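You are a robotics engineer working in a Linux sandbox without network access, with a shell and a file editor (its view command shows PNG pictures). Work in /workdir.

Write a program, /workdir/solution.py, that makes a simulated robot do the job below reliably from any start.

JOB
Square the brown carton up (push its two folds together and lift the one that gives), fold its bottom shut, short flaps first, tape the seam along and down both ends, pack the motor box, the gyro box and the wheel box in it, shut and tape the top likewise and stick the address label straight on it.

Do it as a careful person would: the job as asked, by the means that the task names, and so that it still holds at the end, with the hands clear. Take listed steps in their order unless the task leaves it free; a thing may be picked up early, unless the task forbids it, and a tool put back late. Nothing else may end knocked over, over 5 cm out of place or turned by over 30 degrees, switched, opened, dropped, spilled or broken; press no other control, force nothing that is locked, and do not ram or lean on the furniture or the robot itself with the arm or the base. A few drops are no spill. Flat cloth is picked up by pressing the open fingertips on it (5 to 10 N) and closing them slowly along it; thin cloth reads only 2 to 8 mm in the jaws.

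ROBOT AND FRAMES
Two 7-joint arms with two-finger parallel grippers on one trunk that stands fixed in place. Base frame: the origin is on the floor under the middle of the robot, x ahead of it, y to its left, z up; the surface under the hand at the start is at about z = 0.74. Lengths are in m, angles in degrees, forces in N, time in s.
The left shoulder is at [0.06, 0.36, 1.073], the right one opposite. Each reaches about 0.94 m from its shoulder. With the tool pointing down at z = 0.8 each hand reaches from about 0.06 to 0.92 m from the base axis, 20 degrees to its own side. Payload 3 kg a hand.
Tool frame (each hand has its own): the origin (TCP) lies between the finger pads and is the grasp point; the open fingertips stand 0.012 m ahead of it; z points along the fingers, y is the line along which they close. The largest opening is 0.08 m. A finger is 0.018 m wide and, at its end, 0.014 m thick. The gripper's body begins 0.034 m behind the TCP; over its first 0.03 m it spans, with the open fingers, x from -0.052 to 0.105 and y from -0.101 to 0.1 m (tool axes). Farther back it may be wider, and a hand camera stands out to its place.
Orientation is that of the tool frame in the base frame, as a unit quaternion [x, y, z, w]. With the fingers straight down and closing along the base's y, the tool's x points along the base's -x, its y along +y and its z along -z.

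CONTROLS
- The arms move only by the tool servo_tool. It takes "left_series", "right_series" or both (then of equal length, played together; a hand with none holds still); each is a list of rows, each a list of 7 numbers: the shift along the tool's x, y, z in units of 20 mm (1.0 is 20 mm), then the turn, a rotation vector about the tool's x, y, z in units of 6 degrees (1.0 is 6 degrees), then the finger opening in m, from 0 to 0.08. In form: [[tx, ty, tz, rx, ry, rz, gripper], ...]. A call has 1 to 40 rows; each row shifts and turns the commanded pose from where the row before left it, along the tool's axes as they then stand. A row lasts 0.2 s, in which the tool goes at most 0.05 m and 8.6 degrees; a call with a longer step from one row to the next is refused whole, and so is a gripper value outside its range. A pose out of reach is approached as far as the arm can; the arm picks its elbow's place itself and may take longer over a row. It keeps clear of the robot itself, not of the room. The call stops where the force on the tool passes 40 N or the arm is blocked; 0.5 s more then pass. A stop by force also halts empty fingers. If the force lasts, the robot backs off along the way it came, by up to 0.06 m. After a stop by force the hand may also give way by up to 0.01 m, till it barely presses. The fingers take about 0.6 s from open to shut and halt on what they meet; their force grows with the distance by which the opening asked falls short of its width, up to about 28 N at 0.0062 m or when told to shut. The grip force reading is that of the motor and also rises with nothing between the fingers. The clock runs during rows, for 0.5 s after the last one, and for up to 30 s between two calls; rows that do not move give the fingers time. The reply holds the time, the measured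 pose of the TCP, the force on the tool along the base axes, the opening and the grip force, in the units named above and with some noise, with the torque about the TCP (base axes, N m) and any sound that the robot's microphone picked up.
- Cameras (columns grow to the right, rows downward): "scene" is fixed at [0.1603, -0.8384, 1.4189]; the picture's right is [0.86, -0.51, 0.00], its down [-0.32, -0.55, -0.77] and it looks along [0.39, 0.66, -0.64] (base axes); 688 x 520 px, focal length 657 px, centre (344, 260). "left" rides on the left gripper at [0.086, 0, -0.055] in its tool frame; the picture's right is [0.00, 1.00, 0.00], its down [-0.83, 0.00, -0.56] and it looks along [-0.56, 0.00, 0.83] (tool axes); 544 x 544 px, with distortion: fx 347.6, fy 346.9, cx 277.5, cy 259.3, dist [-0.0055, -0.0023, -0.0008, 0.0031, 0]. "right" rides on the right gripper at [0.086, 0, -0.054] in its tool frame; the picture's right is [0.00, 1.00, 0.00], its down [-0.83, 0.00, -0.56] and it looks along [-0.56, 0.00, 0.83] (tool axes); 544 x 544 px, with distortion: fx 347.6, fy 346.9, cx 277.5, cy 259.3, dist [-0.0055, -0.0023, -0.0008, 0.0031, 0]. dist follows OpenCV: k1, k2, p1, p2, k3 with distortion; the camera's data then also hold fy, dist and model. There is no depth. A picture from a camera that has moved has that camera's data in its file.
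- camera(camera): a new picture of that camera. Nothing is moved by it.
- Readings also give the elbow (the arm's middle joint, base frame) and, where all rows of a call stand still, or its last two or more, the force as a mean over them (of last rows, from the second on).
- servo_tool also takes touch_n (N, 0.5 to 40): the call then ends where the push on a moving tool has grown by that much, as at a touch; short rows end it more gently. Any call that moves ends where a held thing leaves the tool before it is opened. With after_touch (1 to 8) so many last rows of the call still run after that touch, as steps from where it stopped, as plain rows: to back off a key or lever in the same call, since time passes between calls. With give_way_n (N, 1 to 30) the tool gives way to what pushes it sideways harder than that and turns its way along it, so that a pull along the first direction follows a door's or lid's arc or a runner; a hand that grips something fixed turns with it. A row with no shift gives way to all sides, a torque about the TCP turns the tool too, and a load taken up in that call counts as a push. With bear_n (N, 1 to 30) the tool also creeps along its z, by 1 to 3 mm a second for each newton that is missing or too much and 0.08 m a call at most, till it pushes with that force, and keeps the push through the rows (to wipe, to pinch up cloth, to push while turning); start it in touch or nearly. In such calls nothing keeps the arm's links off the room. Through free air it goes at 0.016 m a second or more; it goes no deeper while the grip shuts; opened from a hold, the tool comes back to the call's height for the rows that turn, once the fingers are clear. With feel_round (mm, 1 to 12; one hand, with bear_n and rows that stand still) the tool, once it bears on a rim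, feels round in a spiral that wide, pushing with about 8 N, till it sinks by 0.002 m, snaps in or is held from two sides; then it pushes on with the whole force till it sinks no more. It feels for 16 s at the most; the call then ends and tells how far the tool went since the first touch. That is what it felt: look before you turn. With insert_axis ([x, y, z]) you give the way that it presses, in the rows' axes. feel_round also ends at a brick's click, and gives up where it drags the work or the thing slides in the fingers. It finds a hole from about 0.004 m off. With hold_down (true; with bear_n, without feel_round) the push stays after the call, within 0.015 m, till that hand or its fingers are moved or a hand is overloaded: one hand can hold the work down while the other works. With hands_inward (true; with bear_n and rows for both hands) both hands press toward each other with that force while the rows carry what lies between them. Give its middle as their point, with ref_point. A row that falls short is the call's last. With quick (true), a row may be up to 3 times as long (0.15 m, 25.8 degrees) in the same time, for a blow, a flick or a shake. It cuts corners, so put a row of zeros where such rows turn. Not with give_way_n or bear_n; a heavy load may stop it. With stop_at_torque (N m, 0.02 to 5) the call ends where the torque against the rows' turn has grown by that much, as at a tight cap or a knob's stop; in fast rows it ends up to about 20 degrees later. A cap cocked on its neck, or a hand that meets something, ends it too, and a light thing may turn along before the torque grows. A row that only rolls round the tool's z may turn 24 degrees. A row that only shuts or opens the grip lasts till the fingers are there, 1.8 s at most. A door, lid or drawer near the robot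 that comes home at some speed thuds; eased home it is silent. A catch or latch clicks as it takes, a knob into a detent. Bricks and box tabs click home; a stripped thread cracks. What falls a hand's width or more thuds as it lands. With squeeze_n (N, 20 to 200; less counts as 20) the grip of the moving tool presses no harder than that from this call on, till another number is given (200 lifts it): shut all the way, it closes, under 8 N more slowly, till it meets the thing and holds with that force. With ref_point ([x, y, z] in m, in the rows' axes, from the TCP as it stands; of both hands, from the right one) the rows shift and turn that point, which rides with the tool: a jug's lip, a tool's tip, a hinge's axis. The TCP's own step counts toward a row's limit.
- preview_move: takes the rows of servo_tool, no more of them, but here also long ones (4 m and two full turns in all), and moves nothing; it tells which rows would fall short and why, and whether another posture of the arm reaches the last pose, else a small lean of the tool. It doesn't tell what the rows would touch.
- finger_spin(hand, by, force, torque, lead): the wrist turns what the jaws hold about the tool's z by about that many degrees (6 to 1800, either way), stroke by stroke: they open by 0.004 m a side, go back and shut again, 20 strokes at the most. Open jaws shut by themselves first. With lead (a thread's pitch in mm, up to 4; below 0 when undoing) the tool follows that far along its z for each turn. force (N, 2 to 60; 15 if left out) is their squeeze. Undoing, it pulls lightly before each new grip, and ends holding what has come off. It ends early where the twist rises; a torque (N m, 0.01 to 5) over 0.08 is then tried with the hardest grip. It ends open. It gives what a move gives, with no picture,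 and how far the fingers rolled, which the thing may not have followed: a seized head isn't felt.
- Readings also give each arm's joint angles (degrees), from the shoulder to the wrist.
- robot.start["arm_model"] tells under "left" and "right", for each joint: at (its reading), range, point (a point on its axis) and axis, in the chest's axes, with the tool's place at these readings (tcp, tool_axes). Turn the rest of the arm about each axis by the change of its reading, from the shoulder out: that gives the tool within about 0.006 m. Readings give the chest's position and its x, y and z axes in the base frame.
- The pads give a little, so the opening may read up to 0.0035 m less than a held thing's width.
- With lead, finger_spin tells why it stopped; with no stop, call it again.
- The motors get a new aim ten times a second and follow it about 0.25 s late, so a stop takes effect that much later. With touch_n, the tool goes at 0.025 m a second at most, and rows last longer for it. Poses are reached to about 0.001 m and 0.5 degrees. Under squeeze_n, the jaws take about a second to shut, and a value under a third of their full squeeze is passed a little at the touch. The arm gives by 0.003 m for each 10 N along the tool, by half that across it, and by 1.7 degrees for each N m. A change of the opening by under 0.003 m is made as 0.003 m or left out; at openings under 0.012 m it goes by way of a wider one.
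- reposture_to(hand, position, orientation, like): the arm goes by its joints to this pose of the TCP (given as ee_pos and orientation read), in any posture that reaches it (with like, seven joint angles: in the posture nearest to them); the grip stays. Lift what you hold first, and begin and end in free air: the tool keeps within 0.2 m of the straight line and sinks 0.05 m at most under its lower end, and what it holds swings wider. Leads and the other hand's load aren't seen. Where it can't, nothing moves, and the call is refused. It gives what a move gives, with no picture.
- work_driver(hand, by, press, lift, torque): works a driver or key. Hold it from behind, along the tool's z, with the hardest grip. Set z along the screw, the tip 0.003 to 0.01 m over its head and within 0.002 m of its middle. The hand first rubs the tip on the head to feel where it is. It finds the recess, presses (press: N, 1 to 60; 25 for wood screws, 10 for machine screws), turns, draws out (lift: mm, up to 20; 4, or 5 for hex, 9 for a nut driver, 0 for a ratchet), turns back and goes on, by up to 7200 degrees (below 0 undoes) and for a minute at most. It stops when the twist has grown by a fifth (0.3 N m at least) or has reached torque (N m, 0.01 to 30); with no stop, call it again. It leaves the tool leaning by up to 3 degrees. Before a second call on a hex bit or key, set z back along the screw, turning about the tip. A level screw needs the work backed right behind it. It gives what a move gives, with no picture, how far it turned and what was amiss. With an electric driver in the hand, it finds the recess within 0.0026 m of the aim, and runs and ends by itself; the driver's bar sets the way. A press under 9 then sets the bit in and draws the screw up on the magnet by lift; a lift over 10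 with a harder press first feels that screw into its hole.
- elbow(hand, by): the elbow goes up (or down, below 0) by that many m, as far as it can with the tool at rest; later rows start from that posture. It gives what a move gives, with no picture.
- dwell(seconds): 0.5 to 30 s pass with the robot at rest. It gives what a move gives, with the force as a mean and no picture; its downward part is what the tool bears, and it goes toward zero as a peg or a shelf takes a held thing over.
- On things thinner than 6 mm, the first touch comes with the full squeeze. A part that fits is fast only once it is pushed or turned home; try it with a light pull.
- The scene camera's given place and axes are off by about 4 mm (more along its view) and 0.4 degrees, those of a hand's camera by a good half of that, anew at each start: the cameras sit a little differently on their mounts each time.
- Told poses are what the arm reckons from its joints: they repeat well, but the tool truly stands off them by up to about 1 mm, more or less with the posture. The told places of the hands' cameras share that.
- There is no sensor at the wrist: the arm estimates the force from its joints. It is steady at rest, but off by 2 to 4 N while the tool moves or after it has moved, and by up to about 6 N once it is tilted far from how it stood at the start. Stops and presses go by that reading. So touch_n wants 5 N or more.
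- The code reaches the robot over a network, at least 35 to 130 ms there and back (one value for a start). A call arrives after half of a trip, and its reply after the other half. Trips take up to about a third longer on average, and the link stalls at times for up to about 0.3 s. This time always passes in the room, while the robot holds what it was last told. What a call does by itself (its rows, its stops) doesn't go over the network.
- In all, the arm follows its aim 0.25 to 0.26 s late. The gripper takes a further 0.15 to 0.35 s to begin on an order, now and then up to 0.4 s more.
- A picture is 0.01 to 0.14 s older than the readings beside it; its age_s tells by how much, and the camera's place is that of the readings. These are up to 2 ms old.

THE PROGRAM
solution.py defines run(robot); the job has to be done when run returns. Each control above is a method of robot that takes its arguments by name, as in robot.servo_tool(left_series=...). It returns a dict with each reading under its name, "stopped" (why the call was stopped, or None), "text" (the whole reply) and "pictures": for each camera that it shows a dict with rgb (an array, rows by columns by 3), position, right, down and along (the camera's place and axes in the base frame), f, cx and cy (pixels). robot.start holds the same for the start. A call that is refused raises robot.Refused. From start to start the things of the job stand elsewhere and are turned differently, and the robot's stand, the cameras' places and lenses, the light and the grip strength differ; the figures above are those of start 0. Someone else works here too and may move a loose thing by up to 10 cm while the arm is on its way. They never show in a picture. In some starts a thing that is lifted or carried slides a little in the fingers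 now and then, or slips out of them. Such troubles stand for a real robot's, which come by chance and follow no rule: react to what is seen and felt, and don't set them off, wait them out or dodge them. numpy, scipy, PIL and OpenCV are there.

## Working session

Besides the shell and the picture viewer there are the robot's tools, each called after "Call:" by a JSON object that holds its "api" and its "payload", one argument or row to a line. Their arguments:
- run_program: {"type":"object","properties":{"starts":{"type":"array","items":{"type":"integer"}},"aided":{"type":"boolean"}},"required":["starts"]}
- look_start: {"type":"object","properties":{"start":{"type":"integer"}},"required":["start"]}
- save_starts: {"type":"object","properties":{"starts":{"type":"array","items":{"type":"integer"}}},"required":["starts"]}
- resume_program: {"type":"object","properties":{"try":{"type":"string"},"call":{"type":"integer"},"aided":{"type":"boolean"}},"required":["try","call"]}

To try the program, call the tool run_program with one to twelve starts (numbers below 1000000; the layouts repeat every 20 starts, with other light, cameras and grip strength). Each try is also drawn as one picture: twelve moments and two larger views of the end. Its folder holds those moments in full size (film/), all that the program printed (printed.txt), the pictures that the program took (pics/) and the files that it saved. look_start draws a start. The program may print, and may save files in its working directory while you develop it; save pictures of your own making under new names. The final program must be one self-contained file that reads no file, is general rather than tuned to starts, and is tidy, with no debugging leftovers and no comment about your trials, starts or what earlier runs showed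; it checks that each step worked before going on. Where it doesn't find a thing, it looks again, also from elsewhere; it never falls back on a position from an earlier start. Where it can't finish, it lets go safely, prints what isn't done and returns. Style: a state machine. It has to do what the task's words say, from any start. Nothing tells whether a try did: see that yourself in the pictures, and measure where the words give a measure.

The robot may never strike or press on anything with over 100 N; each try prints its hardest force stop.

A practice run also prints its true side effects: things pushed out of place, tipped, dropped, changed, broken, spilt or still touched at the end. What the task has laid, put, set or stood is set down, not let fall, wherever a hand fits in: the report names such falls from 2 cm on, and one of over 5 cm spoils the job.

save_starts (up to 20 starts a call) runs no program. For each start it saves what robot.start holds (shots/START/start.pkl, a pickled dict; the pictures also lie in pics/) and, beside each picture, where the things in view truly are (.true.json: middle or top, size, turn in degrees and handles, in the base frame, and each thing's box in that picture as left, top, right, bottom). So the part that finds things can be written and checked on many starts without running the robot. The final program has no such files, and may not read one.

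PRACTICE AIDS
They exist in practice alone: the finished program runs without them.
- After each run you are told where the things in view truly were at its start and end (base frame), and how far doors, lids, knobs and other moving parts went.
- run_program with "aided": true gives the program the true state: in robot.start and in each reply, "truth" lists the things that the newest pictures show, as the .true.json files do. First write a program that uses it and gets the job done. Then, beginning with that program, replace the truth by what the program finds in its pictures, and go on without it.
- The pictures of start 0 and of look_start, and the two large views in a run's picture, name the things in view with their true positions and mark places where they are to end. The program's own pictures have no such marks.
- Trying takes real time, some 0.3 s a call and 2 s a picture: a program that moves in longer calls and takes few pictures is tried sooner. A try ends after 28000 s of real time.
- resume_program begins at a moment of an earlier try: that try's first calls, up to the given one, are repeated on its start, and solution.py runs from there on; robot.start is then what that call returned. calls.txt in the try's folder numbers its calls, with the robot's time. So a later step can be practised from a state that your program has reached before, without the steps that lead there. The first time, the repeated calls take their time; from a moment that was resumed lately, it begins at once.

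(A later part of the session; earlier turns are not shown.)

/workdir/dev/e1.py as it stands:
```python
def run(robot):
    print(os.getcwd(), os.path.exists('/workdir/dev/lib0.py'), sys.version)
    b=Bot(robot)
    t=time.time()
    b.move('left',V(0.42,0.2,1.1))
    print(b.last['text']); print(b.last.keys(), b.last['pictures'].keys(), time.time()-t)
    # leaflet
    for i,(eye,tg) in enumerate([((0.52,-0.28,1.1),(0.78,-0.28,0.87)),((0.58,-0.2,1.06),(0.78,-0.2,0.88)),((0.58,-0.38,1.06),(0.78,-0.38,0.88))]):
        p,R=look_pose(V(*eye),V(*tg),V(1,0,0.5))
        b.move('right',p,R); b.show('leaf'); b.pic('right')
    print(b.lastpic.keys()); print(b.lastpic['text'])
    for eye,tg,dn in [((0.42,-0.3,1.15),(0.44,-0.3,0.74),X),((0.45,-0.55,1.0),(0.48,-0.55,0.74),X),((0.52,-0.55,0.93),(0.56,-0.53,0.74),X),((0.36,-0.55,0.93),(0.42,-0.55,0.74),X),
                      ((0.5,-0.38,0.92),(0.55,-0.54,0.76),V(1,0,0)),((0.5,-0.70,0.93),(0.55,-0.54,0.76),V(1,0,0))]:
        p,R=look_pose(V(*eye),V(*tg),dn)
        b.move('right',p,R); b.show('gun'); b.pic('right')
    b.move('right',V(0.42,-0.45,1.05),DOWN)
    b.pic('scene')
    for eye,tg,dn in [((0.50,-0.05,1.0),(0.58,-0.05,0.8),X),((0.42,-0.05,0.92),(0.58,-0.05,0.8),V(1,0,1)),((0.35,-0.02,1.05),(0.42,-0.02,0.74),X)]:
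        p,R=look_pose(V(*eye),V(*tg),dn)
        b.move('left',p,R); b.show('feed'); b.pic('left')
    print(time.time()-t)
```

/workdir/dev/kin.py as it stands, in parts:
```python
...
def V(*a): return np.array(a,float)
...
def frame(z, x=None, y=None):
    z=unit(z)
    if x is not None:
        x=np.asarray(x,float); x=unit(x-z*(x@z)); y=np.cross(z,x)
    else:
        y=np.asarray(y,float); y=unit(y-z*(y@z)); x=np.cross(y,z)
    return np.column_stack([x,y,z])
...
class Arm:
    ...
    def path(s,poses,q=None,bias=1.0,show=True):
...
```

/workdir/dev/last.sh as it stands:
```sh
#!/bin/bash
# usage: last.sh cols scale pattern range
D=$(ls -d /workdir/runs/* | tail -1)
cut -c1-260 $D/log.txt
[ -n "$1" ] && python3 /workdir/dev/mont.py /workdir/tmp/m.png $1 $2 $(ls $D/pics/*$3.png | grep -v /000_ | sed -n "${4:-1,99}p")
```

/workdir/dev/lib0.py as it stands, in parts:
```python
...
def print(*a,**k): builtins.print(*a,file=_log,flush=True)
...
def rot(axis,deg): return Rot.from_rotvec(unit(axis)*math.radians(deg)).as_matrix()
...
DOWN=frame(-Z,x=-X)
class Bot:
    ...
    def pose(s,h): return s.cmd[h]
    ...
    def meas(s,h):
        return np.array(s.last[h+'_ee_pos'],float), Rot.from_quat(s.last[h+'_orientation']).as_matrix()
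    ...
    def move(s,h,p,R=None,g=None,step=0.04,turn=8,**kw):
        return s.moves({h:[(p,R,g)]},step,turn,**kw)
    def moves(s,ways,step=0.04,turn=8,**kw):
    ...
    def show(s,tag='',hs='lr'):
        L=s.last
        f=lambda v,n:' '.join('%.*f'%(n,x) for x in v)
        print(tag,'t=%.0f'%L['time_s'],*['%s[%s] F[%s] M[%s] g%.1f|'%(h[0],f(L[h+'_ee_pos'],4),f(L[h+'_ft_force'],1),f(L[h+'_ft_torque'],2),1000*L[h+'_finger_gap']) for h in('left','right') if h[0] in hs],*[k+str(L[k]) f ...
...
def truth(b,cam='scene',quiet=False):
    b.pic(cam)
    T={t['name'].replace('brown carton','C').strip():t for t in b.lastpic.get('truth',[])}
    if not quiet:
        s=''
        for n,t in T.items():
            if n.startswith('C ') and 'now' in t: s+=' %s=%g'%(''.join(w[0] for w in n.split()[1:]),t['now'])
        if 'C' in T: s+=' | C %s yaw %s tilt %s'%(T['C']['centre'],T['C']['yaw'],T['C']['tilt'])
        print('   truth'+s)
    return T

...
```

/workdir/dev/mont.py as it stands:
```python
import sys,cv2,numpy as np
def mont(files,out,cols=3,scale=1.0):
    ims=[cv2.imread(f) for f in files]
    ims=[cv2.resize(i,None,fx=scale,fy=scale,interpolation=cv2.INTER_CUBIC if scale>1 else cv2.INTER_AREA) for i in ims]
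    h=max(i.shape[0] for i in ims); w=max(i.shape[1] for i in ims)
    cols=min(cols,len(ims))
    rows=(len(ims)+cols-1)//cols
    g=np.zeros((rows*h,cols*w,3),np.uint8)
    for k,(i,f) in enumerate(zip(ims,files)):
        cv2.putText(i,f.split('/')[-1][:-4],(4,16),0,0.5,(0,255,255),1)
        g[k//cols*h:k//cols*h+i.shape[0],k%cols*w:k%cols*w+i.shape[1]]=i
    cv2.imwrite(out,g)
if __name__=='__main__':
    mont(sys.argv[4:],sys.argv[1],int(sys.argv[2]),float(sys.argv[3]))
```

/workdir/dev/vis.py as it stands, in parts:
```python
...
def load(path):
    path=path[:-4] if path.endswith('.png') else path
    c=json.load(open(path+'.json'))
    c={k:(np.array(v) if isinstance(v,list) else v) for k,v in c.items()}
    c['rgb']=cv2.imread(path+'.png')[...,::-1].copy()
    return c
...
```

Call:
{"api": "resume_program", "payload": {
  "try": "012_start6",
  "call": 32,
  "aided": true
}}

```text
start 6: the program ran to its end; ended at 141 s after 20 calls; force stops 0; side effects: none; picture: runs/013_start6/film.png
truly, at the start (base frame, m): brown carton middle [0.498, -0.112, 0.742], turned -95.0 degrees; motor box middle [0.377, 0.095, 0.758], turned -157.0 degrees; brown carton inside top [0.46, -0.108, 0.811], turned -95.0 degrees; gyro box middle [0.496, 0.084, 0.753], turned 31.0 degrees; wheel box middle [0.512, 0.195, 0.755], turned -133.0 degrees; address label middle [0.63, 0.109, 0.815], turned -59.0 degrees; label feeder middle [0.663, 0.128, 0.777], turned -59.0 degrees; brown carton back wall middle [0.486, -0.246, 0.75], turned to 178.0 degrees (shut 90.0, open 0.0); brown carton right wall middle [0.483, -0.274, 0.744], turned to 2.0 degrees (shut 90.0, open 0.0); brown carton back bottom flap middle [0.407, -0.238, 0.75], turned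 to 0.0 degrees (shut 90.0, open 0.0); brown carton right bottom flap middle [0.408, -0.266, 0.744], turned to -0.0 degrees (shut 90.0, open 0.0); brown carton back top flap middle [0.564, -0.253, 0.75], turned to 0.0 degrees (shut 90.0, open 0.0); brown carton right top flap middle [0.558, -0.28, 0.744], turned to -0.0 degrees (shut 90.0, open 0.0); brown carton front bottom flap middle [0.42, -0.104, 0.742], turned to 0.0 degrees (shut 90.0, open 0.0); brown carton left wall middle [0.501, -0.084, 0.748], turned to 2.0 degrees (shut 90.0, open 0.0); brown carton front top flap middle [0.577, -0.119, 0.742], turned to 0.0 degrees (shut 90.0, open 0.0)
truly, at the end (base frame, m): brown carton middle [0.5, -0.082, 0.742], turned -95.0 degrees; motor box middle [0.377, 0.095, 0.758], turned -157.0 degrees; gyro box middle [0.499, 0.098, 0.753], turned 25.0 degrees; wheel box middle [0.512, 0.195, 0.755], turned -133.0 degrees; address label middle [0.638, 0.139, 0.815], turned -72.0 degrees; brown carton left wall middle [0.504, -0.036, 0.791], turned to 42.7 degrees (shut 90.0, open 0.0); brown carton left top flap middle [0.579, -0.042, 0.791], turned to 0.0 degrees (shut 90.0, open 0.0); brown carton left bottom flap middle [0.429, -0.03, 0.791], turned to 0.0 degrees (shut 90.0, open 0.0); label feeder middle [0.666, 0.138, 0.777], turned -64.0 degrees; brown carton right wall middle [0.488, -0.228, 0.788], turned to 42.7 degrees (shut 90.0, open 0.0); brown carton front top flap middle [0.579, -0.089, 0.742], turned to 0.1 degrees (shut 90.0, open 0.0); brown carton front bottom flap middle [0.421, -0.076, 0.742], turned to 0.2 degrees (shut 90.0, open 0.0); brown carton right bottom flap middle [0.413, -0.222, 0.788], turned to -0.0 degrees (shut 90.0, open 0.0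); brown carton right top flap middle [0.563, -0.234, 0.788], turned to -0.0 degrees (shut 90.0, open 0.0); red tape gun middle [0.59, -0.449, 0.769], turned -9.0 degrees; brown carton back wall middle [0.492, -0.181, 0.837], turned to 137.3 degrees (shut 90.0, open 0.0)
truly, parts that move: brown carton back wall turns from 90 (shut) to 0 (open) degrees: 178 at the start, 92.4 to 178 on the way, 137.3 at the end; brown carton right wall turns from 90 (shut) to 0 (open) degrees: 2 at the start, 2 to 42.7 on the way, 42.7 at the end; brown carton back bottom flap turns from 90 (shut) to 0 (open) degrees: 0 at the start, 0 to 0 on the way, 0 at the end; brown carton right bottom flap turns from 90 (shut) to 0 (open) degrees: -0 at the start, -0 to -0 on the way, -0 at the end; brown carton back top flap turns from 90 (shut) to 0 (open) degrees: 0 at the start, 0 to 0 on the way, 0 at the end; brown carton right top flap turns from 90 (shut) to 0 (open) degrees: -0 at the start, -0 to -0 on the way, -0 at the end; brown carton front bottom flap turns from 90 (shut) to 0 (open) degrees: 0 at the start, 0 to 0.2 on the way, 0.2 at the end; brown carton left wall turns from 90 (shut) to 0 (open) degrees: 2 at the start, 2 to 87.6 on the way, 42.7 at the end
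```

```bash
cd /workdir; dev/last.sh | sed 's/ [a-z][a-z]f=[-0-9.]*//g'
```

```text
dwell t=54 r[0.4889 -0.2342 0.8875] F[0.4 -3.5 9.1] M[0.35 -0.18 -0.06] g40.2|
   truth lw=87.4 bw=92.6 | C [0.5, -0.121, 0.742] yaw -95.0 tilt 0
dwell t=70 r[0.4889 -0.2342 0.8875] F[0.3 -3.2 9.1] M[0.33 -0.17 -0.06] g40.2|
   truth lw=87.3 bw=92.7 | C [0.5, -0.12, 0.742] yaw -95.0 tilt 0
dwell t=86 r[0.4888 -0.2341 0.8875] F[0.2 -3.4 9.1] M[0.36 -0.17 -0.07] g40.2|
   truth lw=87.2 bw=92.8 | C [0.5, -0.12, 0.742] yaw -95.0 tilt 0
dwell t=101 r[0.4888 -0.2342 0.8875] F[0.1 -3.5 9.1] M[0.36 -0.18 -0.06] g40.2|
   truth lw=87.1 bw=92.9 | C [0.5, -0.12, 0.742] yaw -95.0 tilt 0
   OFF right [-0.0015 -0.0001 -0.0044] ["right joints allow a turn about the tool's z of: [50.0, -270.0]"]
a=76 t=103 r[0.4848 -0.2656 0.8813] F[0.1 0.8 -0.2] M[-0.14 0.19 -0.03] g40.2|
   truth bw=137.3 lw=42.7 | C [0.5, -0.082, 0.742] yaw -95.0 tilt 0
a=64 t=105 r[0.4830 -0.2918 0.8715] F[-1.4 0.8 -0.8] M[0.02 -0.14 -0.06] g40.2|
   truth lw=42.7 bw=137.3 | C [0.5, -0.082, 0.742] yaw -95.0 tilt 0
a=52 t=107 r[0.4806 -0.3157 0.8564] F[-0.9 -0.6 -1.4] M[0.16 0.19 0.10] g40.2|
   truth lw=42.7 bw=137.3 | C [0.5, -0.082, 0.742] yaw -95.0 tilt 0
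a=40 t=109 r[0.4786 -0.3360 0.8379] F[-0.6 -0.7 0.2] M[0.12 0.12 0.01] g40.2|
   truth lw=42.7 bw=137.3 | C [0.5, -0.082, 0.742] yaw -95.0 tilt 0
off t=111 l[0.5151 0.0729 0.7818] F[0.7 0.0 2.0] M[-0.07 0.08 0.01] g40.2| r[0.4750 -0.3762 0.8772] F[-0.7 -1.4 -0.7] M[0.17 0.13 -0.32] g40.2|
   truth lw=42.7 bw=137.3 | C [0.5, -0.082, 0.742] yaw -95.0 tilt 0
   truth lw=42.7 bw=137.3 | C [0.5, -0.082, 0.742] yaw -95.0 tilt 0
```

```bash
cd /workdir; cat dev/maps.py | head -40; python3 - <<'EOF'
import json,glob
for i in range(20):
    T={}
    for f in glob.glob('shots/%d/pics/*.true.json'%i):
        d=json.load(open(f)); d=d if isinstance(d,list) else d.get('things',d)
        for t in d: T[t['name']]=t
    s='%2d'%i
    for n in ['brown carton','motor box','gyro box','wheel box','label feeder','red tape gun','carton leaflet']:
        if n in T: t=T[n]; c=t.get('centre'); s+=' %s(%.3f,%.3f,%d)'%(n.split()[0][0].upper() if 'red' not in n and 'leaf' not in n else n.split()[-1][:2],c[0],c[1],t['yaw'])
        else: s+=' %s(--)'%n[0]
    print(s)
print(T.get('carton leaflet'),T.get('label feeder'),T.get('address label'))
EOF
```

```text
import sys,pickle; sys.path.insert(0,'dev')
from vis import *
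ims=[]
for s in range(20):
    d=pickle.load(open(f'shots/{s}/start.pkl','rb'))
    res=0.0025
    im=ortho(d['pictures']['scene'],(1.0,0.4,0.74),(0,-1,0),(-1,0,0),440,340,res)
    for y in np.arange(-0.6,0.41,0.2):
        u=int((0.4-y)/res); cv2.line(im,(u,0),(u,340),(0,200,255) if abs(y)>0.01 else (255,0,0),1)
    for x in np.arange(0.2,1.0,0.2):
        v=int((1-x)/res); cv2.line(im,(0,v),(440,v),(0,200,255),1); cv2.putText(im,'%.1f'%x,(0,v),0,0.4,(255,255,0),1)
    cv2.putText(im,str(s),(10,30),0,1,(255,255,0),2)
    ims.append(im)
save('tmp/m.png',np.vstack([np.hstack(ims[k*5:k*5+5]) for k in range(4)]))
 0 B(0.479,-0.247,-110) M(0.318,-0.075,129) G(0.344,0.023,149) W(0.497,-0.043,80) L(0.613,-0.050,-88) r(--) c(--)
 1 B(0.470,-0.267,-1) M(0.328,-0.058,0) G(0.294,0.057,-123) W(0.472,-0.012,-122) L(0.631,-0.069,-91) gu(0.541,-0.554,10) c(--)
 2 B(0.539,-0.096,-80) M(0.446,0.088,33) G(0.455,0.210,88) W(0.644,0.141,132) l(--) gu(0.566,-0.394,18) c(--)
 3 B(0.412,-0.197,-111) M(0.349,-0.014,5) G(0.351,0.104,-38) W(0.460,0.069,69) L(0.592,-0.023,-116) gu(0.437,-0.499,-7) c(--)
 4 B(0.567,-0.225,3) M(0.533,0.113,100) G(0.774,0.150,80) W(0.549,-0.043,-82) L(0.778,0.008,-113) gu(0.668,-0.449,16) c(--)
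 5 B(0.524,-0.072,-90) M(0.421,0.070,76) G(0.385,0.201,51) W(0.554,0.210,-134) L(0.685,0.130,-90) gu(0.553,-0.426,2) le(0.918,-0.160,-90)
 6 B(0.498,-0.112,-95) M(0.377,0.095,-157) G(0.496,0.084,31) W(0.512,0.195,-133) L(0.663,0.128,-59) r(--) c(--)
 7 b(--) M(0.399,0.090,-112) G(0.395,0.190,-49) W(0.516,0.189,9) L(0.645,0.170,-90) gu(0.508,-0.439,9) c(--)
 8 B(0.568,-0.171,-94) M(0.570,-0.021,-176) G(0.449,0.086,-58) W(0.548,0.073,148) L(0.717,0.061,-82) r(--) c(--)
 9 B(0.391,-0.061,-82) M(0.330,0.179,-30) G(0.378,0.260,171) W(0.455,0.127,27) L(0.613,0.172,-115) gu(0.540,-0.335,1) le(0.809,-0.067,-90)
10 B(0.540,-0.151,-100) M(0.330,-0.038,9) G(0.334,0.056,173) W(0.422,0.136,-86) L(0.613,0.084,-78) gu(0.491,-0.454,12) le(0.779,-0.232,-90)
11 b(--) M(0.583,-0.055,-111) G(0.323,0.130,126) W(0.467,0.164,139) L(0.585,0.080,-90) gu(0.453,-0.476,2) c(--)
12 b(--) M(0.374,0.034,130) G(0.375,0.146,137) W(0.479,0.035,-137) L(0.659,0.045,-94) gu(0.551,-0.476,-9) le(0.875,-0.258,-91)
13 B(0.519,-0.193,-117) M(0.322,-0.079,-124) G(0.306,0.072,11) W(0.467,0.066,-70) L(0.621,0.043,-103) r(--) c(--)
14 B(0.451,-0.052,-111) M(0.435,0.248,-165) G(0.340,0.238,61) W(0.358,0.141,167) L(0.592,0.210,-53) gu(0.471,-0.362,-7) le(0.790,-0.147,-86)
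15 b(--) M(0.341,0.057,18) G(0.360,0.184,96) W(0.457,0.165,-121) L(0.602,0.133,-72) gu(0.454,-0.432,-7) le(0.786,-0.199,-81)
16 B(0.467,-0.186,-1) M(0.390,0.089,152) G(0.466,0.177,-90) W(0.505,0.010,76) L(0.652,0.090,-107) gu(0.534,-0.424,-6) c(--)
17 B(0.572,-0.144,-89) M(0.391,-0.056,-91) G(0.469,0.010,58) W(0.560,0.103,12) L(0.728,0.035,-107) gu(0.545,-0.435,-11) c(--)
18 B(0.498,-0.193,-116) M(0.344,0.009,-91) G(0.353,-0.082,95) W(0.433,0.055,-95) L(0.670,0.015,-68) gu(0.561,-0.511,-2) c(--)
19 B(0.493,-0.158,-22) M(0.370,0.043,42) G(0.385,0.213,41) W(0.511,0.178,-134) L(0.589,0.040,-109) gu(0.548,-0.417,18) c(--)
None {'name': 'label feeder', 'centre': [0.589, 0.04, 0.777], 'size': [0.12, 0.118, 0.075], 'yaw': -109.0, 'tilt': 0, 'foot_top_z': [0.74, 0.815], 'box': [110, 104, 256, 258]} {'name': 'address label', 'centre': [0.553, 0.053, 0.815], 'size': [0.06, 0.09, 0.0], 'yaw': -109.0, 'tilt': 0, 'foot_top_z': [0.814, 0.816], 'box': [144, 93, 231, 211]}
```

```bash
cd /workdir; cat > tmp/k2.py <<'EOF'
import sys; sys.path.insert(0,'dev')
from kin import *
for cx,cy in((0.5,-0.12),(0.62,-0.25)):
 for gam in (55,):
  for cam in (1,-1):
    print('c',cx,cy,'gam',gam,'camera','outside' if cam>0 else 'inside')
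    for A,inw in((Rr,Y),(L,-Y)):
        poses=[]
        for sw,z in((45,1.0),(45,0.85),(0,0.9),(-45,0.85)):
            d=X*math.sin(math.radians(sw))-Z*math.cos(math.radians(sw)); g=math.radians(gam)
            R=frame(inw*math.sin(g)+d*math.cos(g),x=cam*(d*math.sin(g)-inw*math.cos(g)))
            poses.append((V(cx,cy,z)-inw*0.11,R))
        A.path(poses)
EOF
python3 tmp/k2.py
```

```text
c 0.5 -0.12 gam 55 camera outside
r ok  [   0  -12    2  154   97   55 -189] m 19 elb [ 0.08 -0.36  1.4 ] wr [ 0.38 -0.35  1.14]
r ok  [  53   24  -51  150  116   75 -208] m  1 elb [ 0.22 -0.26  1.34] wr [ 0.4  -0.36  1.01]
r ok  [   5    9   -4  142   72   60 -146] m 32 elb [ 0.19 -0.36  1.37] wr [ 0.45 -0.36  1.08]
r ok  [  -4   29    1  123   53   81 -105] m 50 elb [ 0.29 -0.37  1.31] wr [ 0.54 -0.39  1.01]
l ok  [  40    2   -3  137  131   32 -197] m 11 elb [0.13 0.3  1.39] wr [0.39 0.11 1.15]
l ok  [  98   44  -60  138  151   67 -187] m 13 elb [0.1  0.1  1.27] wr [0.37 0.11 0.99]
l ok  [  28   17    5  130   94   43 -139] m 44 elb [0.21 0.27 1.35] wr [0.44 0.12 1.07]
l ok  [ 11  35  14 116  70  65 -95] m 58 elb [0.3  0.29 1.29] wr [0.53 0.16 1.  ]
c 0.5 -0.12 gam 55 camera inside
r ok  [ 10 -12  -8 154  96  53 -10] m 19 elb [ 0.08 -0.37  1.4 ] wr [ 0.38 -0.35  1.14]
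r ok  [ -5  15   5 149 109  59 -34] m 25 elb [ 0.22 -0.37  1.36] wr [ 0.41 -0.36  1.01]
r ok  [  1   9  -1 142  71  60  34] m 32 elb [ 0.19 -0.36  1.37] wr [ 0.45 -0.36  1.08]
r ok  [ 19  32 -23 122  61  90  70] m 48 elb [ 0.29 -0.32  1.3 ] wr [ 0.54 -0.38  1.01]
l ok  [ 28   2   9 136 131  32 -18] m 33 elb [0.14 0.3  1.39] wr [0.39 0.11 1.15]
l ok  [ 20  24  14 133 142  43 -40] m 22 elb [0.24 0.27 1.33] wr [0.42 0.12 1.01]
l ok  [ 14  18  19 130  91  39  41] m 44 elb [0.22 0.29 1.35] wr [0.44 0.12 1.07]
l ok  [ 28  34  -4 115  77  73  83] m 36 elb [0.28 0.25 1.29] wr [0.53 0.15 1.  ]
c 0.62 -0.25 gam 55 camera outside
r ok  [ -14    9   -2  130   81   66 -185] m 24 elb [ 0.19 -0.39  1.37] wr [ 0.49 -0.48  1.14]
r ok  [ -64   43   52  127   65   37 -195] m 13 elb [ 0.23 -0.56  1.27] wr [ 0.5  -0.48  1.  ]
r ok  [ -43   30   31  116   44   62 -133] m 57 elb [ 0.25 -0.48  1.31] wr [ 0.56 -0.49  1.07]
r ok  [-17  47   2  89  43  96 -98] m 51 elb [ 0.34 -0.44  1.23] wr [ 0.65 -0.52  1.  ]
l ok  [ -8  51  53 111 -20 -20 -80] m 12 elb [0.34 0.33 1.23] wr [0.48 0.04 1.01]
l ok  [ -4  72  50 104 -22 -27 -93] m  5 elb [0.38 0.32 1.12] wr [0.47 0.03 0.87]
l ok  [  -1   52   48   98   43   19 -104] m 47 elb [0.34 0.3  1.23] wr [0.53 0.02 1.04]
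l ok  [ 21  58  13  74  63  67 -75] m 40 elb [0.34 0.23 1.17] wr [0.63 0.04 0.98]
c 0.62 -0.25 gam 55 camera inside
r ok  [-10   9  -6 130  82  66  -5] m 44 elb [ 0.19 -0.39  1.37] wr [ 0.49 -0.48  1.14]
r ok  [-19  29   4 125  87  62 -22] m 48 elb [ 0.27 -0.43  1.31] wr [ 0.51 -0.48  1.  ]
r ok  [ -9  26  -6 114  59  73  39] m 59 elb [ 0.27 -0.4   1.32] wr [ 0.56 -0.49  1.07]
r ok  [  6  52 -29  88  59 109  74] m 44 elb [ 0.36 -0.37  1.21] wr [ 0.66 -0.52  1.01]
l ok  [ 29  29  14  99 120  19  -8] m 43 elb [0.24 0.23 1.31] wr [ 0.49 -0.02  1.14]
l ok  [ 25  46  18  94 134  25 -31] m 29 elb [0.3  0.22 1.24] wr [ 0.52 -0.01  1.01]
l ok  [27 41 12 94 77 37 62] m 57 elb [0.29 0.22 1.26] wr [0.54 0.01 1.05]
l ok  [ 34  58  -8  73  79  76 102] m 16 elb [0.32 0.19 1.17] wr [0.63 0.04 0.98]
```

```bash
cd /workdir; python3 - <<'EOF'
s=open('dev/lib0.py').read()
s=s.replace("""            if n.startswith('C ') and 'now' in t: s+=""","""            if n.startswith('C ') and 'now' in t and (abs(t['now'])>0.6) and n not in('C back wall',): s+=""")
s+='''
sin=lambda d:math.sin(math.radians(d)); cos=lambda d:math.cos(math.radians(d))
def cart(b,cams=('scene','left','right')):
    T={}
    for c in cams: T.update(truth(b,c,True))
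    s=''
    for n,t in sorted(T.items()):
        if n.startswith('C ') and 'now' in t and abs(t['now'])>0.6 and n!='C back wall': s+=' %s=%g'%(''.join(w[0] for w in n.split()[1:]),t['now'])
    if 'C' in T: s+=' | C %s yaw %s tilt %s'%(T['C']['centre'],T['C']['yaw'],T['C']['tilt'])
    print('   truth'+s); return T
'''
open('dev/lib0.py','w').write(s)
EOF
cat > dev/e9.py <<'EOF'
def run(robot):
    b=Bot(robot); b.grip={'left':0.04,'right':0.04}
    o=V(0.501,-0.121,0.74); ex=rot(Z,-95)@X; ey=np.cross(Z,ex)
    pl,RL=b.pose('left'); p0,RR=b.pose('right')
    R=frame(-Z,x=-ex); top=o-ex*0.055+Z*(0.142+0.012)
    b.moves({'left':[(pl-ex*0.022,RL,0.05),(pl-ex*0.025+Z*0.15,R,0.05),(top+0.008*Z,R,0.05)]}); b.show('over'); truth(b,'left')
    b.move('left',top-0.012*Z,step=0.003,touch_n=6); b.show('touch')
    b.move('left',b.pose('left')[0]-0.003*Z); b.show('press')
    b.move('right',p0+ex*0.06+Z*0.04,step=0.02); b.show('right off'); T=truth(b,'left')
    t0=[t['now'] for n,t in T.items() if n in('C left wall','C right wall')][0]
    p0=b.pose('left')[0]
    def way(t): return p0+Z*0.135*(sin(t)-sin(t0))+ex*0.135*(cos(min(t,120))-cos(t0))
    last=t0
    for a in [105,120,140,158,140,120,100,90]:
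        b.moves({'left':[(way(t),R,None) for t in np.linspace(last,a,7)[1:]]}); last=a
        b.show('a=%d'%a,'l'); truth(b,'left')
    b.move('left',b.pose('left')[0]+0.05*Z,step=0.01); b.show('off','l'); T=cart(b)
EOF
cat dev/lib0.py dev/e9.py > solution.py
```

```text
(no output)
```

Call:
{"api": "resume_program", "payload": {
  "try": "012_start6",
  "call": 30,
  "aided": true
}}

```text
start 6: the program ran to its end; ended at 60 s after 26 calls; force stops 0; side effects: none; picture: runs/014_start6/film.png
truly, at the start (base frame, m): brown carton middle [0.498, -0.112, 0.742], turned -95.0 degrees; motor box middle [0.377, 0.095, 0.758], turned -157.0 degrees; brown carton inside top [0.46, -0.108, 0.811], turned -95.0 degrees; gyro box middle [0.496, 0.084, 0.753], turned 31.0 degrees; wheel box middle [0.512, 0.195, 0.755], turned -133.0 degrees; address label middle [0.63, 0.109, 0.815], turned -59.0 degrees; label feeder middle [0.663, 0.128, 0.777], turned -59.0 degrees; brown carton back wall middle [0.486, -0.246, 0.75], turned to 178.0 degrees (shut 90.0, open 0.0); brown carton right wall middle [0.483, -0.274, 0.744], turned to 2.0 degrees (shut 90.0, open 0.0); brown carton back bottom flap middle [0.407, -0.238, 0.75], turned to 0.0 degrees (shut 90.0, open 0.0); brown carton right bottom flap middle [0.408, -0.266, 0.744], turned to -0.0 degrees (shut 90.0, open 0.0); brown carton back top flap middle [0.564, -0.253, 0.75], turned to 0.0 degrees (shut 90.0, open 0.0); brown carton right top flap middle [0.558, -0.28, 0.744], turned to -0.0 degrees (shut 90.0, open 0.0); brown carton front bottom flap middle [0.42, -0.104, 0.742], turned to 0.0 degrees (shut 90.0, open 0.0); brown carton left wall middle [0.501, -0.084, 0.748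], turned to 2.0 degrees (shut 90.0, open 0.0); brown carton front top flap middle [0.577, -0.119, 0.742], turned to 0.0 degrees (shut 90.0, open 0.0)
truly, at the end (base frame, m): brown carton middle [0.506, -0.069, 0.742], turned -95.0 degrees; motor box middle [0.377, 0.095, 0.758], turned -157.0 degrees; brown carton inside top [0.468, -0.066, 0.811], turned -95.0 degrees; gyro box middle [0.496, 0.084, 0.753], turned 31.0 degrees; address label middle [0.63, 0.109, 0.815], turned -59.0 degrees; brown carton back wall middle [0.498, -0.175, 0.828], turned to 142.2 degrees (shut 90.0, open 0.0); brown carton right wall middle [0.494, -0.218, 0.784], turned to 37.8 degrees (shut 90.0, open 0.0); brown carton back bottom flap middle [0.419, -0.169, 0.828], turned to 0.0 degrees (shut 90.0, open 0.0); brown carton back top flap middle [0.577, -0.182, 0.828], turned to 0.0 degrees (shut 90.0, open 0.0); brown carton right bottom flap middle [0.42, -0.212, 0.783], turned to -0.0 degrees (shut 90.0, open 0.0); brown carton right top flap middle [0.569, -0.224, 0.783], turned to -0.0 degrees (shut 90.0, open 0.0); brown carton left wall middle [0.51, -0.026, 0.787], turned to 37.8 degrees (shut 90.0, open 0.0); brown carton left bottom flap middle [0.435, -0.02, 0.787], turned to 0.0 degrees (shut 90.0, open 0.0); brown carton left top flap middle [0.585, -0.032, 0.787], turned to 0.0 degrees (shut 90.0, open 0.0); red tape gun middle [0.59, -0.449, 0.769], turned -9.0 degrees; brown carton front bottom flap middle [0.427, -0.063, 0.742], turned to 0.2 degrees (shut 90.0, open 0.0)
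truly, parts that move: brown carton back wall turns from 90 (shut) to 0 (open) degrees: 178 at the start, 93.4 to 178 on the way, 142.2 at the end; brown carton right wall turns from 90 (shut) to 0 (open) degrees: 2 at the start, 2 to 37.8 on the way, 37.8 at the end; brown carton back bottom flap turns from 90 (shut) to 0 (open) degrees: 0 at the start, 0 to 0 on the way, 0 at the end; brown carton right bottom flap turns from 90 (shut) to 0 (open) degrees: -0 at the start, -0 to -0 on the way, -0 at the end; brown carton back top flap turns from 90 (shut) to 0 (open) degrees: 0 at the start, 0 to 0 on the way, 0 at the end; brown carton right top flap turns from 90 (shut) to 0 (open) degrees: -0 at the start, -0 to -0 on the way, -0 at the end; brown carton front bottom flap turns from 90 (shut) to 0 (open) degrees: 0 at the start, 0 to 0.2 on the way, 0.2 at the end; brown carton left wall turns from 90 (shut) to 0 (open) degrees: 2 at the start, 2 to 86.6 on the way, 37.8 at the end
```

```bash
cd /workdir; dev/last.sh; tail -5 $(ls -d runs/* | tail -1)/calls.txt
```

```text
   OFF left [-0.0042 -0.0146 -0.0074] ["left joints allow a turn about the tool's z of: [190.0, -170.0]"]
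over t=40 l[0.5016 -0.0808 0.8946] F[0.8 5.0 6.5] M[0.18 0.00 0.16] g49.9| r[0.4890 -0.2358 0.8875] F[-0.5 -8.0 8.8] M[0.06 0.02 -0.03] g40.2|
   truth lw=86.5
   STOP stopped in row 2 (left hand): the force on the tool changed by as much as was asked; the commanded pose now li
touch t=41 l[0.5010 -0.0818 0.8939] F[0.7 -0.6 1.1] M[0.01 0.16 0.09] g49.9| r[0.4889 -0.2355 0.8873] F[-0.9 -0.5 -0.3] M[0.22 -0.20 -0.08] g40.2|
press t=42 l[0.5009 -0.0818 0.8915] F[-0.2 0.8 0.7] M[-0.15 -0.08 0.17] g49.9| r[0.4890 -0.2357 0.8876] F[-0.8 -0.2 -0.4] M[0.19 -0.19 -0.08] g40.2|
right off t=43 l[0.5011 -0.0818 0.8914] F[0.0 0.5 0.8] M[-0.11 -0.05 0.15] g49.9| r[0.4843 -0.2956 0.9271] F[-1.7 0.3 -1.7] M[-0.04 0.00 -0.28] g40.2|
   truth lw=37.8 | C [0.506, -0.069, 0.742] yaw -95.0 tilt 0
a=105 t=45 l[0.5140 0.0595 0.9395] F[0.8 -2.1 1.8] M[0.06 0.02 0.13] g49.9|
   truth lw=37.8 | C [0.506, -0.069, 0.742] yaw -95.0 tilt 0
a=120 t=47 l[0.5165 0.0921 0.9256] F[1.1 -1.9 0.4] M[0.11 0.06 0.17] g49.9|
   truth lw=37.8 | C [0.506, -0.069, 0.742] yaw -95.0 tilt 0
a=140 t=48 l[0.5166 0.0918 0.8955] F[2.5 0.7 0.9] M[-0.11 0.15 0.26] g49.9|
   truth lw=37.8 | C [0.506, -0.069, 0.742] yaw -95.0 tilt 0
a=158 t=50 l[0.5161 0.0921 0.8602] F[1.3 -0.1 2.8] M[0.09 0.20 0.15] g49.9|
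   truth lw=37.8 | C [0.506, -0.069, 0.742] yaw -95.0 tilt 0
a=140 t=52 l[0.5165 0.0922 0.8956] F[0.5 0.0 0.0] M[-0.12 0.04 0.06] g49.9|
   truth lw=37.8 | C [0.506, -0.069, 0.742] yaw -95.0 tilt 0
a=120 t=54 l[0.5165 0.0920 0.9265] F[1.3 -1.6 0.1] M[0.13 0.16 0.01] g49.9|
   truth lw=37.8 | C [0.506, -0.069, 0.742] yaw -95.0 tilt 0
a=100 t=56 l[0.5126 0.0476 0.9419] F[1.0 0.0 1.2] M[0.00 0.18 -0.02] g49.9|
   truth lw=37.8 | C [0.506, -0.069, 0.742] yaw -95.0 tilt 0
a=90 t=58 l[0.5109 0.0242 0.9435] F[-0.6 1.0 0.8] M[-0.21 -0.02 0.17] g49.9|
   truth lw=37.8 | C [0.506, -0.069, 0.742] yaw -95.0 tilt 0
off t=60 l[0.5108 0.0242 0.9937] F[0.0 -0.7 -0.2] M[0.13 -0.03 0.03] g49.9|
   truth lw=37.8 rw=37.8 | C [0.506, -0.069, 0.742] yaw -95.0 tilt 0
52 57.9 s camera
53 59.5 s servo_tool
54 59.6 s camera
55 59.7 s camera
56 59.8 s camera
```

```bash
cd /workdir; cat >> dev/lib0.py <<'EOF'
import pickle,glob
class Spy:
    """numbers calls, and notes the commanded poses so that a resumed run can take them up"""
    def __init__(s,r): s.r=r; s.start=r.start; s.n=0
    def __getattr__(s,k):
        f=getattr(s.r,k)
        if not callable(f) or k=='preview_move': return f
        def g(*a,**kw):
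            s.n+=1; return f(*a,**kw)
        return g
def boot(robot):
    b=Bot(Spy(robot)); b.S={}
    if robot.start['time_s']>0:
        key=(round(robot.start['time_s'],1),np.r_[robot.start['left_ee_pos'],robot.start['right_ee_pos']])
        for f in sorted(glob.glob('/workdir/runs/*/ck_*.pkl'),reverse=True):
            c=pickle.load(open(f,'rb'))
            if abs(c['t']-key[0])<0.35 and np.abs(c['p']-key[1]).max()<0.0015:
                b.cmd,b.grip,b.S,b.r.n=c['cmd'],c['grip'],c['S'],c['n']; print('resumed',f); break
        else: raise RuntimeError('no checkpoint')
    return b
def mark(b,name):
    b.last=b.r.dwell(seconds=0.5)
    pickle.dump(dict(t=b.last['time_s'],p=np.r_[b.last['left_ee_pos'],b.last['right_ee_pos']],cmd=b.cmd,grip=b.grip,S=b.S,n=b.r.n),open('ck_%s.pkl'%name,'wb'))
    print('== mark',name,'call',b.r.n)
EOF
cat > dev/e10.py <<'EOF'
def tool(d,tilt,s): # leaning back from push direction d; camera inside s=1
    return frame(-Z*cos(tilt)+d*sin(tilt),x=d*s)
def square(b,o,yaw):
    ex=rot(Z,yaw)@X; ey=np.cross(Z,ex)
    P=lambda s,h,w=0:o+ex*s+Z*h+ey*w
    KL=V(-0.009,0,0.012); KR=V(0.009,0,0.012); BOX=V(-0.052,0,-0.036)
    RL=tool(ex,5,-1); RR=tool(-ex,20,1)
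    pl=P(-0.102,0.003)-RL@KL; pr=P(0.24,0.0082)-RR@KR
    b.moves({'left':[(pl+0.1*Z,RL,0.04),(pl+0.004*Z,RL,0.04)],'right':[(pr+0.1*Z,RR,0.04),(pr,RR,0.04)]},step=0.03)
    b.move('left',pl-0.01*Z,step=0.002,touch_n=6); b.show('table')
    b.move('left',b.pose('left')[0]+0.0003*Z); b.show('table')
    pl=b.pose('left')[0]
    b.move('right',pr-ex*0.034,RR,step=0.004); b.show('push')
    p0=b.pose('right')[0]
    arc=lambda t:0.135*(ex*(cos(t)-1)+Z*(sin(t)-0.035))+ex*0.008*min(1,max(0,(t-10)/20))
    b.moves({'right':[(p0+arc(t),RR,None) for t in np.arange(4,50.1,2)]}); b.show('a=50'); T=truth(b,'left')
    # the wall now rides on the gripper's body
    o2=V(*T['C']['centre'][:2],0.74); B=b.meas('left')[0]+RL@BOX-o2; sB,hB=B@ex+0.095,B[2]-0.0035
    tb=math.degrees(math.atan2(hB,sB)-math.asin(0.0035/math.hypot(hB,sB))); l=math.hypot(hB,sB); print('B',sB,hB,tb)
    def step(t):
        t2=max(t,tb); slide=l*(cos(tb)-cos(t2)); up=l*(sin(t2)-sin(tb))
        return (pl+Z*up,RL,None),(p0+arc(t)+ex*slide-Z*0.002*min(1,(t-50)/10),RR,None)
    last=50
    for a in (60,70,80,90,98):
        w=[step(t) for t in np.arange(last+2,a+0.1,2)]; last=a
        b.moves({'left':[k[0] for k in w],'right':[k[1] for k in w]}); b.show('a=%d'%a); T=truth(b,'left')
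    b.S.update(ex=ex,o=V(*T['C']['centre'][:2],0.74),th=T['C left wall']['now'] if 'C left wall' in T else T['C right wall']['now'])
def overbend(b,deep):
    ex,o,t0=b.S['ex'],b.S['o'],b.S['th']
    pl,RL=b.pose('left'); p0,RR=b.pose('right')
    R=frame(-Z,x=-ex); top=o+ex*(-0.055+0.135*cos(t0))+Z*(0.007+0.135*sin(t0)+0.012)
    b.moves({'left':[(pl-ex*0.022,RL,0.05),(pl-ex*0.025+Z*0.15,R,0.05),(top+0.008*Z,R,0.05)]}); b.show('over'); truth(b,'left')
    b.move('left',top-0.003*Z,step=0.003); b.show('press')
    b.move('right',p0+ex*0.06+Z*0.04,step=0.02); b.show('right off'); T=truth(b,'left')
    p0=b.pose('left')[0]
    def way(t): return p0+Z*0.135*(sin(t)-sin(t0))+ex*0.135*(cos(min(t,120))-cos(t0))
    last=t0
    for a in [105,120,140,deep,140,120,100,90]:
        b.moves({'left':[(way(t),R,None) for t in np.linspace(last,a,7)[1:]]}); last=a
        b.show('a=%d'%a,'l'); truth(b,'left')
    b.move('left',b.pose('left')[0]+0.05*Z,step=0.01); b.show('off','l'); T=cart(b)
def run(robot):
    b=boot(robot)
    square(b,V(0.498,-0.112,0.74),-95); mark(b,'half')
    overbend(b,150); mark(b,'square')
EOF
cat dev/lib0.py dev/e10.py > solution.py
```

```text
(no output)
```

Call:
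{"api": "run_program", "payload": {
  "starts": [6],
  "aided": true
}}

```text
start 6: the program ran to its end; ended at 47 s after 43 calls; force stops 0; side effects: none; picture: runs/015_start6/film.png
truly, at the start (base frame, m): brown carton middle [0.498, -0.112, 0.742], turned -95.0 degrees; motor box middle [0.377, 0.095, 0.758], turned -157.0 degrees; brown carton inside top [0.46, -0.108, 0.811], turned -95.0 degrees; gyro box middle [0.496, 0.084, 0.753], turned 31.0 degrees; wheel box middle [0.512, 0.195, 0.755], turned -133.0 degrees; address label middle [0.63, 0.109, 0.815], turned -59.0 degrees; label feeder middle [0.663, 0.128, 0.777], turned -59.0 degrees; brown carton back wall middle [0.486, -0.246, 0.75], turned to 178.0 degrees (shut 90.0, open 0.0); brown carton right wall middle [0.483, -0.274, 0.744], turned to 2.0 degrees (shut 90.0, open 0.0); brown carton back bottom flap middle [0.407, -0.238, 0.75], turned to 0.0 degrees (shut 90.0, open 0.0); brown carton right bottom flap middle [0.408, -0.266, 0.744], turned to -0.0 degrees (shut 90.0, open 0.0); brown carton back top flap middle [0.564, -0.253, 0.75], turned to 0.0 degrees (shut 90.0, open 0.0); brown carton right top flap middle [0.558, -0.28, 0.744], turned to -0.0 degrees (shut 90.0, open 0.0); brown carton front bottom flap middle [0.42, -0.104, 0.742], turned to 0.0 degrees (shut 90.0, open 0.0); brown carton left wall middle [0.501, -0.084, 0.748], turned to 2.0 degrees (shut 90.0, open 0.0); brown carton front top flap middle [0.577, -0.119, 0.742], turned to 0.0 degrees (shut 90.0, open 0.0)
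truly, at the end (base frame, m): brown carton middle [0.488, -0.24, 0.742], turned -95.0 degrees; motor box middle [0.377, 0.095, 0.758], turned -157.0 degrees; brown carton back wall middle [0.487, -0.26, 0.879], turned to 98.4 degrees (shut 90.0, open 0.0); brown carton back bottom flap middle [0.408, -0.253, 0.879], turned to 0.0 degrees (shut 90.0, open 0.0); brown carton back top flap middle [0.566, -0.266, 0.879], turned to 0.0 degrees (shut 90.0, open 0.0); brown carton right wall middle [0.479, -0.346, 0.81], turned to 81.6 degrees (shut 90.0, open 0.0); brown carton left wall middle [0.496, -0.153, 0.811], turned to 81.6 degrees (shut 90.0, open 0.0); brown carton right bottom flap middle [0.405, -0.34, 0.81], turned to -0.0 degrees (shut 90.0, open 0.0); brown carton right top flap middle [0.554, -0.353, 0.81], turned to -0.0 degrees (shut 90.0, open 0.0); brown carton left bottom flap middle [0.421, -0.147, 0.811], turned to -0.0 degrees (shut 90.0, open 0.0); brown carton left top flap middle [0.571, -0.16, 0.811], turned to -0.0 degrees (shut 90.0, open 0.0); brown carton front bottom flap middle [0.41, -0.234, 0.742], turned to 0.1 degrees (shut 90.0, open 0.0); brown carton front top flap middle [0.567, -0.247, 0.742], turned to 0.0 degrees (shut 90.0, open 0.0); red tape gun middle [0.59, -0.449, 0.769], turned -9.0 degrees; new propeller middle [0.499, -0.56, 0.765], turned 0.0 degrees; label feeder middle [0.663, 0.128, 0.777], turned -59.0 degrees
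truly, parts that move: brown carton back wall turns from 90 (shut) to 0 (open) degrees: 178 at the start, 46.3 to 178 on the way, 98.4 at the end; brown carton right wall turns from 90 (shut) to 0 (open) degrees: 2 at the start, 2 to 133.7 on the way, 81.6 at the end; brown carton back bottom flap turns from 90 (shut) to 0 (open) degrees: 0 at the start, 0 to 0 on the way, 0 at the end; brown carton right bottom flap turns from 90 (shut) to 0 (open) degrees: -0 at the start, -0 to -0 on the way, -0 at the end; brown carton back top flap turns from 90 (shut) to 0 (open) degrees: 0 at the start, 0 to 0 on the way, 0 at the end; brown carton right top flap turns from 90 (shut) to 0 (open) degrees: -0 at the start, -0 to -0 on the way, -0 at the end; brown carton front bottom flap turns from 90 (shut) to 0 (open) degrees: 0 at the start, 0 to 0.1 on the way, 0.1 at the end; brown carton left wall turns from 90 (shut) to 0 (open) degrees: 2 at the start, 2 to 133.7 on the way, 81.6 at the end
```

```bash
cd /workdir; dev/last.sh | grep -v STOP
```

```text
table t=6 l[0.5081 -0.0003 0.7530] F[1.5 -0.9 1.4] M[0.17 0.12 0.22] g40.2| r[0.4757 -0.3643 0.7566] F[-1.2 -1.1 -0.6] M[0.31 -0.11 -0.16] g40.2|
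table t=6 l[0.5082 -0.0004 0.7529] F[1.4 -0.9 1.3] M[0.16 0.13 0.20] g40.2| r[0.4757 -0.3643 0.7566] F[-1.2 -0.9 -0.6] M[0.30 -0.12 -0.16] g40.2|
push t=9 l[0.5099 0.0066 0.7530] F[1.6 14.6 3.9] M[0.32 -0.05 -0.02] g40.2| r[0.4788 -0.3385 0.7568] F[-2.9 -19.7 0.0] M[-0.22 -0.47 -0.11] g40.2|
a=50 t=14 l[0.5094 0.0035 0.7530] F[1.2 7.1 1.8] M[0.30 -0.05 0.10] g40.2| r[0.4826 -0.2932 0.8573] F[-1.9 -7.9 4.8] M[0.13 -0.37 -0.25] g40.2|
   truth lw=51.6 rw=51.6 | C [0.499, -0.102, 0.742] yaw -95.0 tilt 0
B 0.03765955718860028 0.0498951077541811 49.74580361810025
a=60 t=16 l[0.5076 0.0011 0.7594] F[0.9 3.6 1.5] M[-0.17 0.18 0.10] g40.2| r[0.4826 -0.2825 0.8668] F[-1.0 -5.5 -0.1] M[0.01 -0.08 -0.18] g40.2|
   truth lw=58.5 rw=58.5 | C [0.498, -0.105, 0.742] yaw -95.0 tilt 0
a=70 t=18 l[0.5089 0.0032 0.7641] F[1.6 8.7 4.1] M[-0.47 0.03 0.04] g40.2| r[0.4842 -0.2719 0.8771] F[-1.2 -8.8 -0.7] M[0.10 -0.12 -0.09] g40.2|
   truth lw=64 rw=64 | C [0.499, -0.108, 0.743] yaw -95.0 tilt 1
a=80 t=19 l[0.5092 0.0037 0.7686] F[1.3 9.6 6.3] M[-0.64 0.22 0.02] g40.2| r[0.4852 -0.2604 0.8838] F[-2.4 -10.5 1.4] M[0.02 -0.24 -0.38] g40.2|
   truth lw=76.7 rw=76.7 | C [0.498, -0.122, 0.742] yaw -95.0 tilt 0
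a=90 t=21 l[0.5100 0.0054 0.7695] F[2.9 14.6 7.1] M[-0.95 0.20 0.04] g40.2| r[0.4866 -0.2486 0.8874] F[-2.1 -13.5 4.9] M[0.33 -0.24 -0.29] g40.2|
   truth lw=86.1 rw=86.1 | C [0.497, -0.132, 0.742] yaw -95.0 tilt 0
a=98 t=22 l[0.5096 0.0051 0.7676] F[1.6 13.8 4.9] M[-1.04 0.09 0.01] g40.2| r[0.4877 -0.2387 0.8875] F[-3.3 -12.8 7.4] M[0.15 -0.14 -0.07] g40.2|
   truth lw=97.2 rw=97.2 | C [0.496, -0.148, 0.742] yaw -95.0 tilt 0
== mark half call 17
over t=26 l[0.5023 -0.0762 0.9009] F[0.9 -0.3 1.8] M[-0.05 0.15 0.14] g49.9| r[0.4879 -0.2347 0.8869] F[-1.3 -2.1 7.5] M[0.25 -0.33 -0.25] g40.2|
   truth rw=98.9 lw=98.9
press t=27 l[0.5019 -0.0762 0.8926] F[-0.7 1.7 7.4] M[0.09 0.15 0.20] g49.9| r[0.4879 -0.2350 0.8869] F[-0.9 -3.2 6.5] M[0.25 -0.31 -0.27] g40.2|
right off t=29 l[0.5018 -0.0769 0.8928] F[-0.4 0.1 7.7] M[0.05 0.12 0.19] g49.9| r[0.4810 -0.2942 0.9232] F[-1.5 -0.4 -0.8] M[-0.10 0.08 -0.07] g40.2|
   truth lw=98.5 rw=98.5
a=105 t=30 l[0.5033 -0.0592 0.8889] F[-1.5 0.0 8.1] M[0.12 -0.05 0.05] g49.9|
   truth lw=106.2 rw=106.2
a=120 t=32 l[0.5065 -0.0266 0.8741] F[0.1 -1.4 2.9] M[0.16 0.08 0.23] g49.9|
   truth lw=121.6 rw=121.6
a=140 t=34 l[0.5063 -0.0259 0.8429] F[-0.1 -0.1 2.0] M[-0.02 0.01 0.14] g49.9|
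   truth lw=133.7 rw=133.7
a=150 t=36 l[0.5062 -0.0257 0.8229] F[0.6 -0.4 1.7] M[0.00 0.14 0.16] g49.9|
   truth lw=117 rw=117
a=140 t=38 l[0.5064 -0.0255 0.8426] F[0.6 0.0 1.3] M[0.01 0.07 0.02] g49.9|
   truth lw=107 rw=107
a=120 t=40 l[0.5061 -0.0260 0.8730] F[0.3 0.5 1.1] M[-0.06 0.02 -0.03] g49.9|
   truth lw=102.8 rw=102.8
a=100 t=42 l[0.5026 -0.0701 0.8884] F[0.5 1.1 1.2] M[-0.19 0.01 0.02] g49.9|
   truth lw=97.9 rw=97.9
a=90 t=44 l[0.5001 -0.0933 0.8909] F[1.7 0.7 1.8] M[-0.21 0.08 0.15] g49.9|
   truth lw=81.6 rw=81.6 | C [0.488, -0.24, 0.742] yaw -95.0 tilt 0
off t=45 l[0.5002 -0.0934 0.9409] F[1.1 -0.5 1.4] M[0.12 0.08 -0.10] g49.9|
   truth lw=81.6 rw=81.6 | C [0.488, -0.24, 0.742] yaw -95.0 tilt 0
== mark square call 43
```

```bash
cd /workdir; python3 - <<'EOF'
s=open('dev/e10.py').read()
s=s.replace("cos(min(t,120))","cos(t)").replace("[105,120,140,deep,140,120,100,90]","[120,deep,120,90]").replace("np.linspace(last,a,7)","np.linspace(last,a,10)")
s=s[:s.index('def run(')]
s+='''
def clamp(inw,d,gam=55): return frame(inw*sin(gam)+d*cos(gam),x=inw*cos(gam)-d*sin(gam))
def tip_over(b,c,ax,half,grip,lift,drop,sw0=45):
    """c: middle of the carton; ax: unit vector toward the left; grip: grip point from c"""
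    fw=np.cross(ax,Z); K=V(0.009,0,0.012)
    def hands(c,t,gap):
        Q=rot(ax,t); d=Q@(fw*sin(sw0)-Z*cos(sw0)); out={}
        for h,inw in(('left',-ax),('right',ax)):
            R=clamp(inw,d); out[h]=(c+Q@grip-inw*(half+gap)-R@K,R,0.03)
        return out
    def go(steps,**kw):
        hs=[hands(*k) for k in steps]; b.moves({h:[k[h] for k in hs] for h in('left','right')},**kw)
    go([(c+0.12*Z,0,0.04),(c,0,0.02)]); b.show('beside')
    go([(c,0,-0.004)],step=0.004); b.show('squeeze'); cart(b,('left',))
    go([(c+lift*Z,0,-0.004)],step=0.01); b.show('lifted')
    go([(c+lift*Z,t,-0.004) for t in range(5,91,5)]); b.show('turned'); cart(b)
    go([(c+drop*Z,90,-0.004)],step=0.006); b.show('down'); cart(b,('left',))
    go([(c+drop*Z,90,0.03)],step=0.006); go([(c+(drop+0.15)*Z,90,0.05)]); b.show('off'); return cart(b)
def run(robot):
    b=boot(robot)
    overbend(b,145); mark(b,'square')
    T=cart(b); ex=rot(Z,T['C']['yaw'])@X
    c=(V(*T['C']['centre'])+V(*T['C back wall']['centre']))/2
    b.moves({'left':[(c-ex*0.2+0.25*Z,DOWN,None)],'right':[(c+ex*0.2+0.25*Z,DOWN,None)]})
    T=tip_over(b,c,-ex,0.0985,0.035*Z,0.08,0.1115-0.071); mark(b,'stood')
'''
open('dev/e10.py','w').write(s)
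EOF
cat dev/lib0.py dev/e10.py > solution.py
```

```text
(no output)
```

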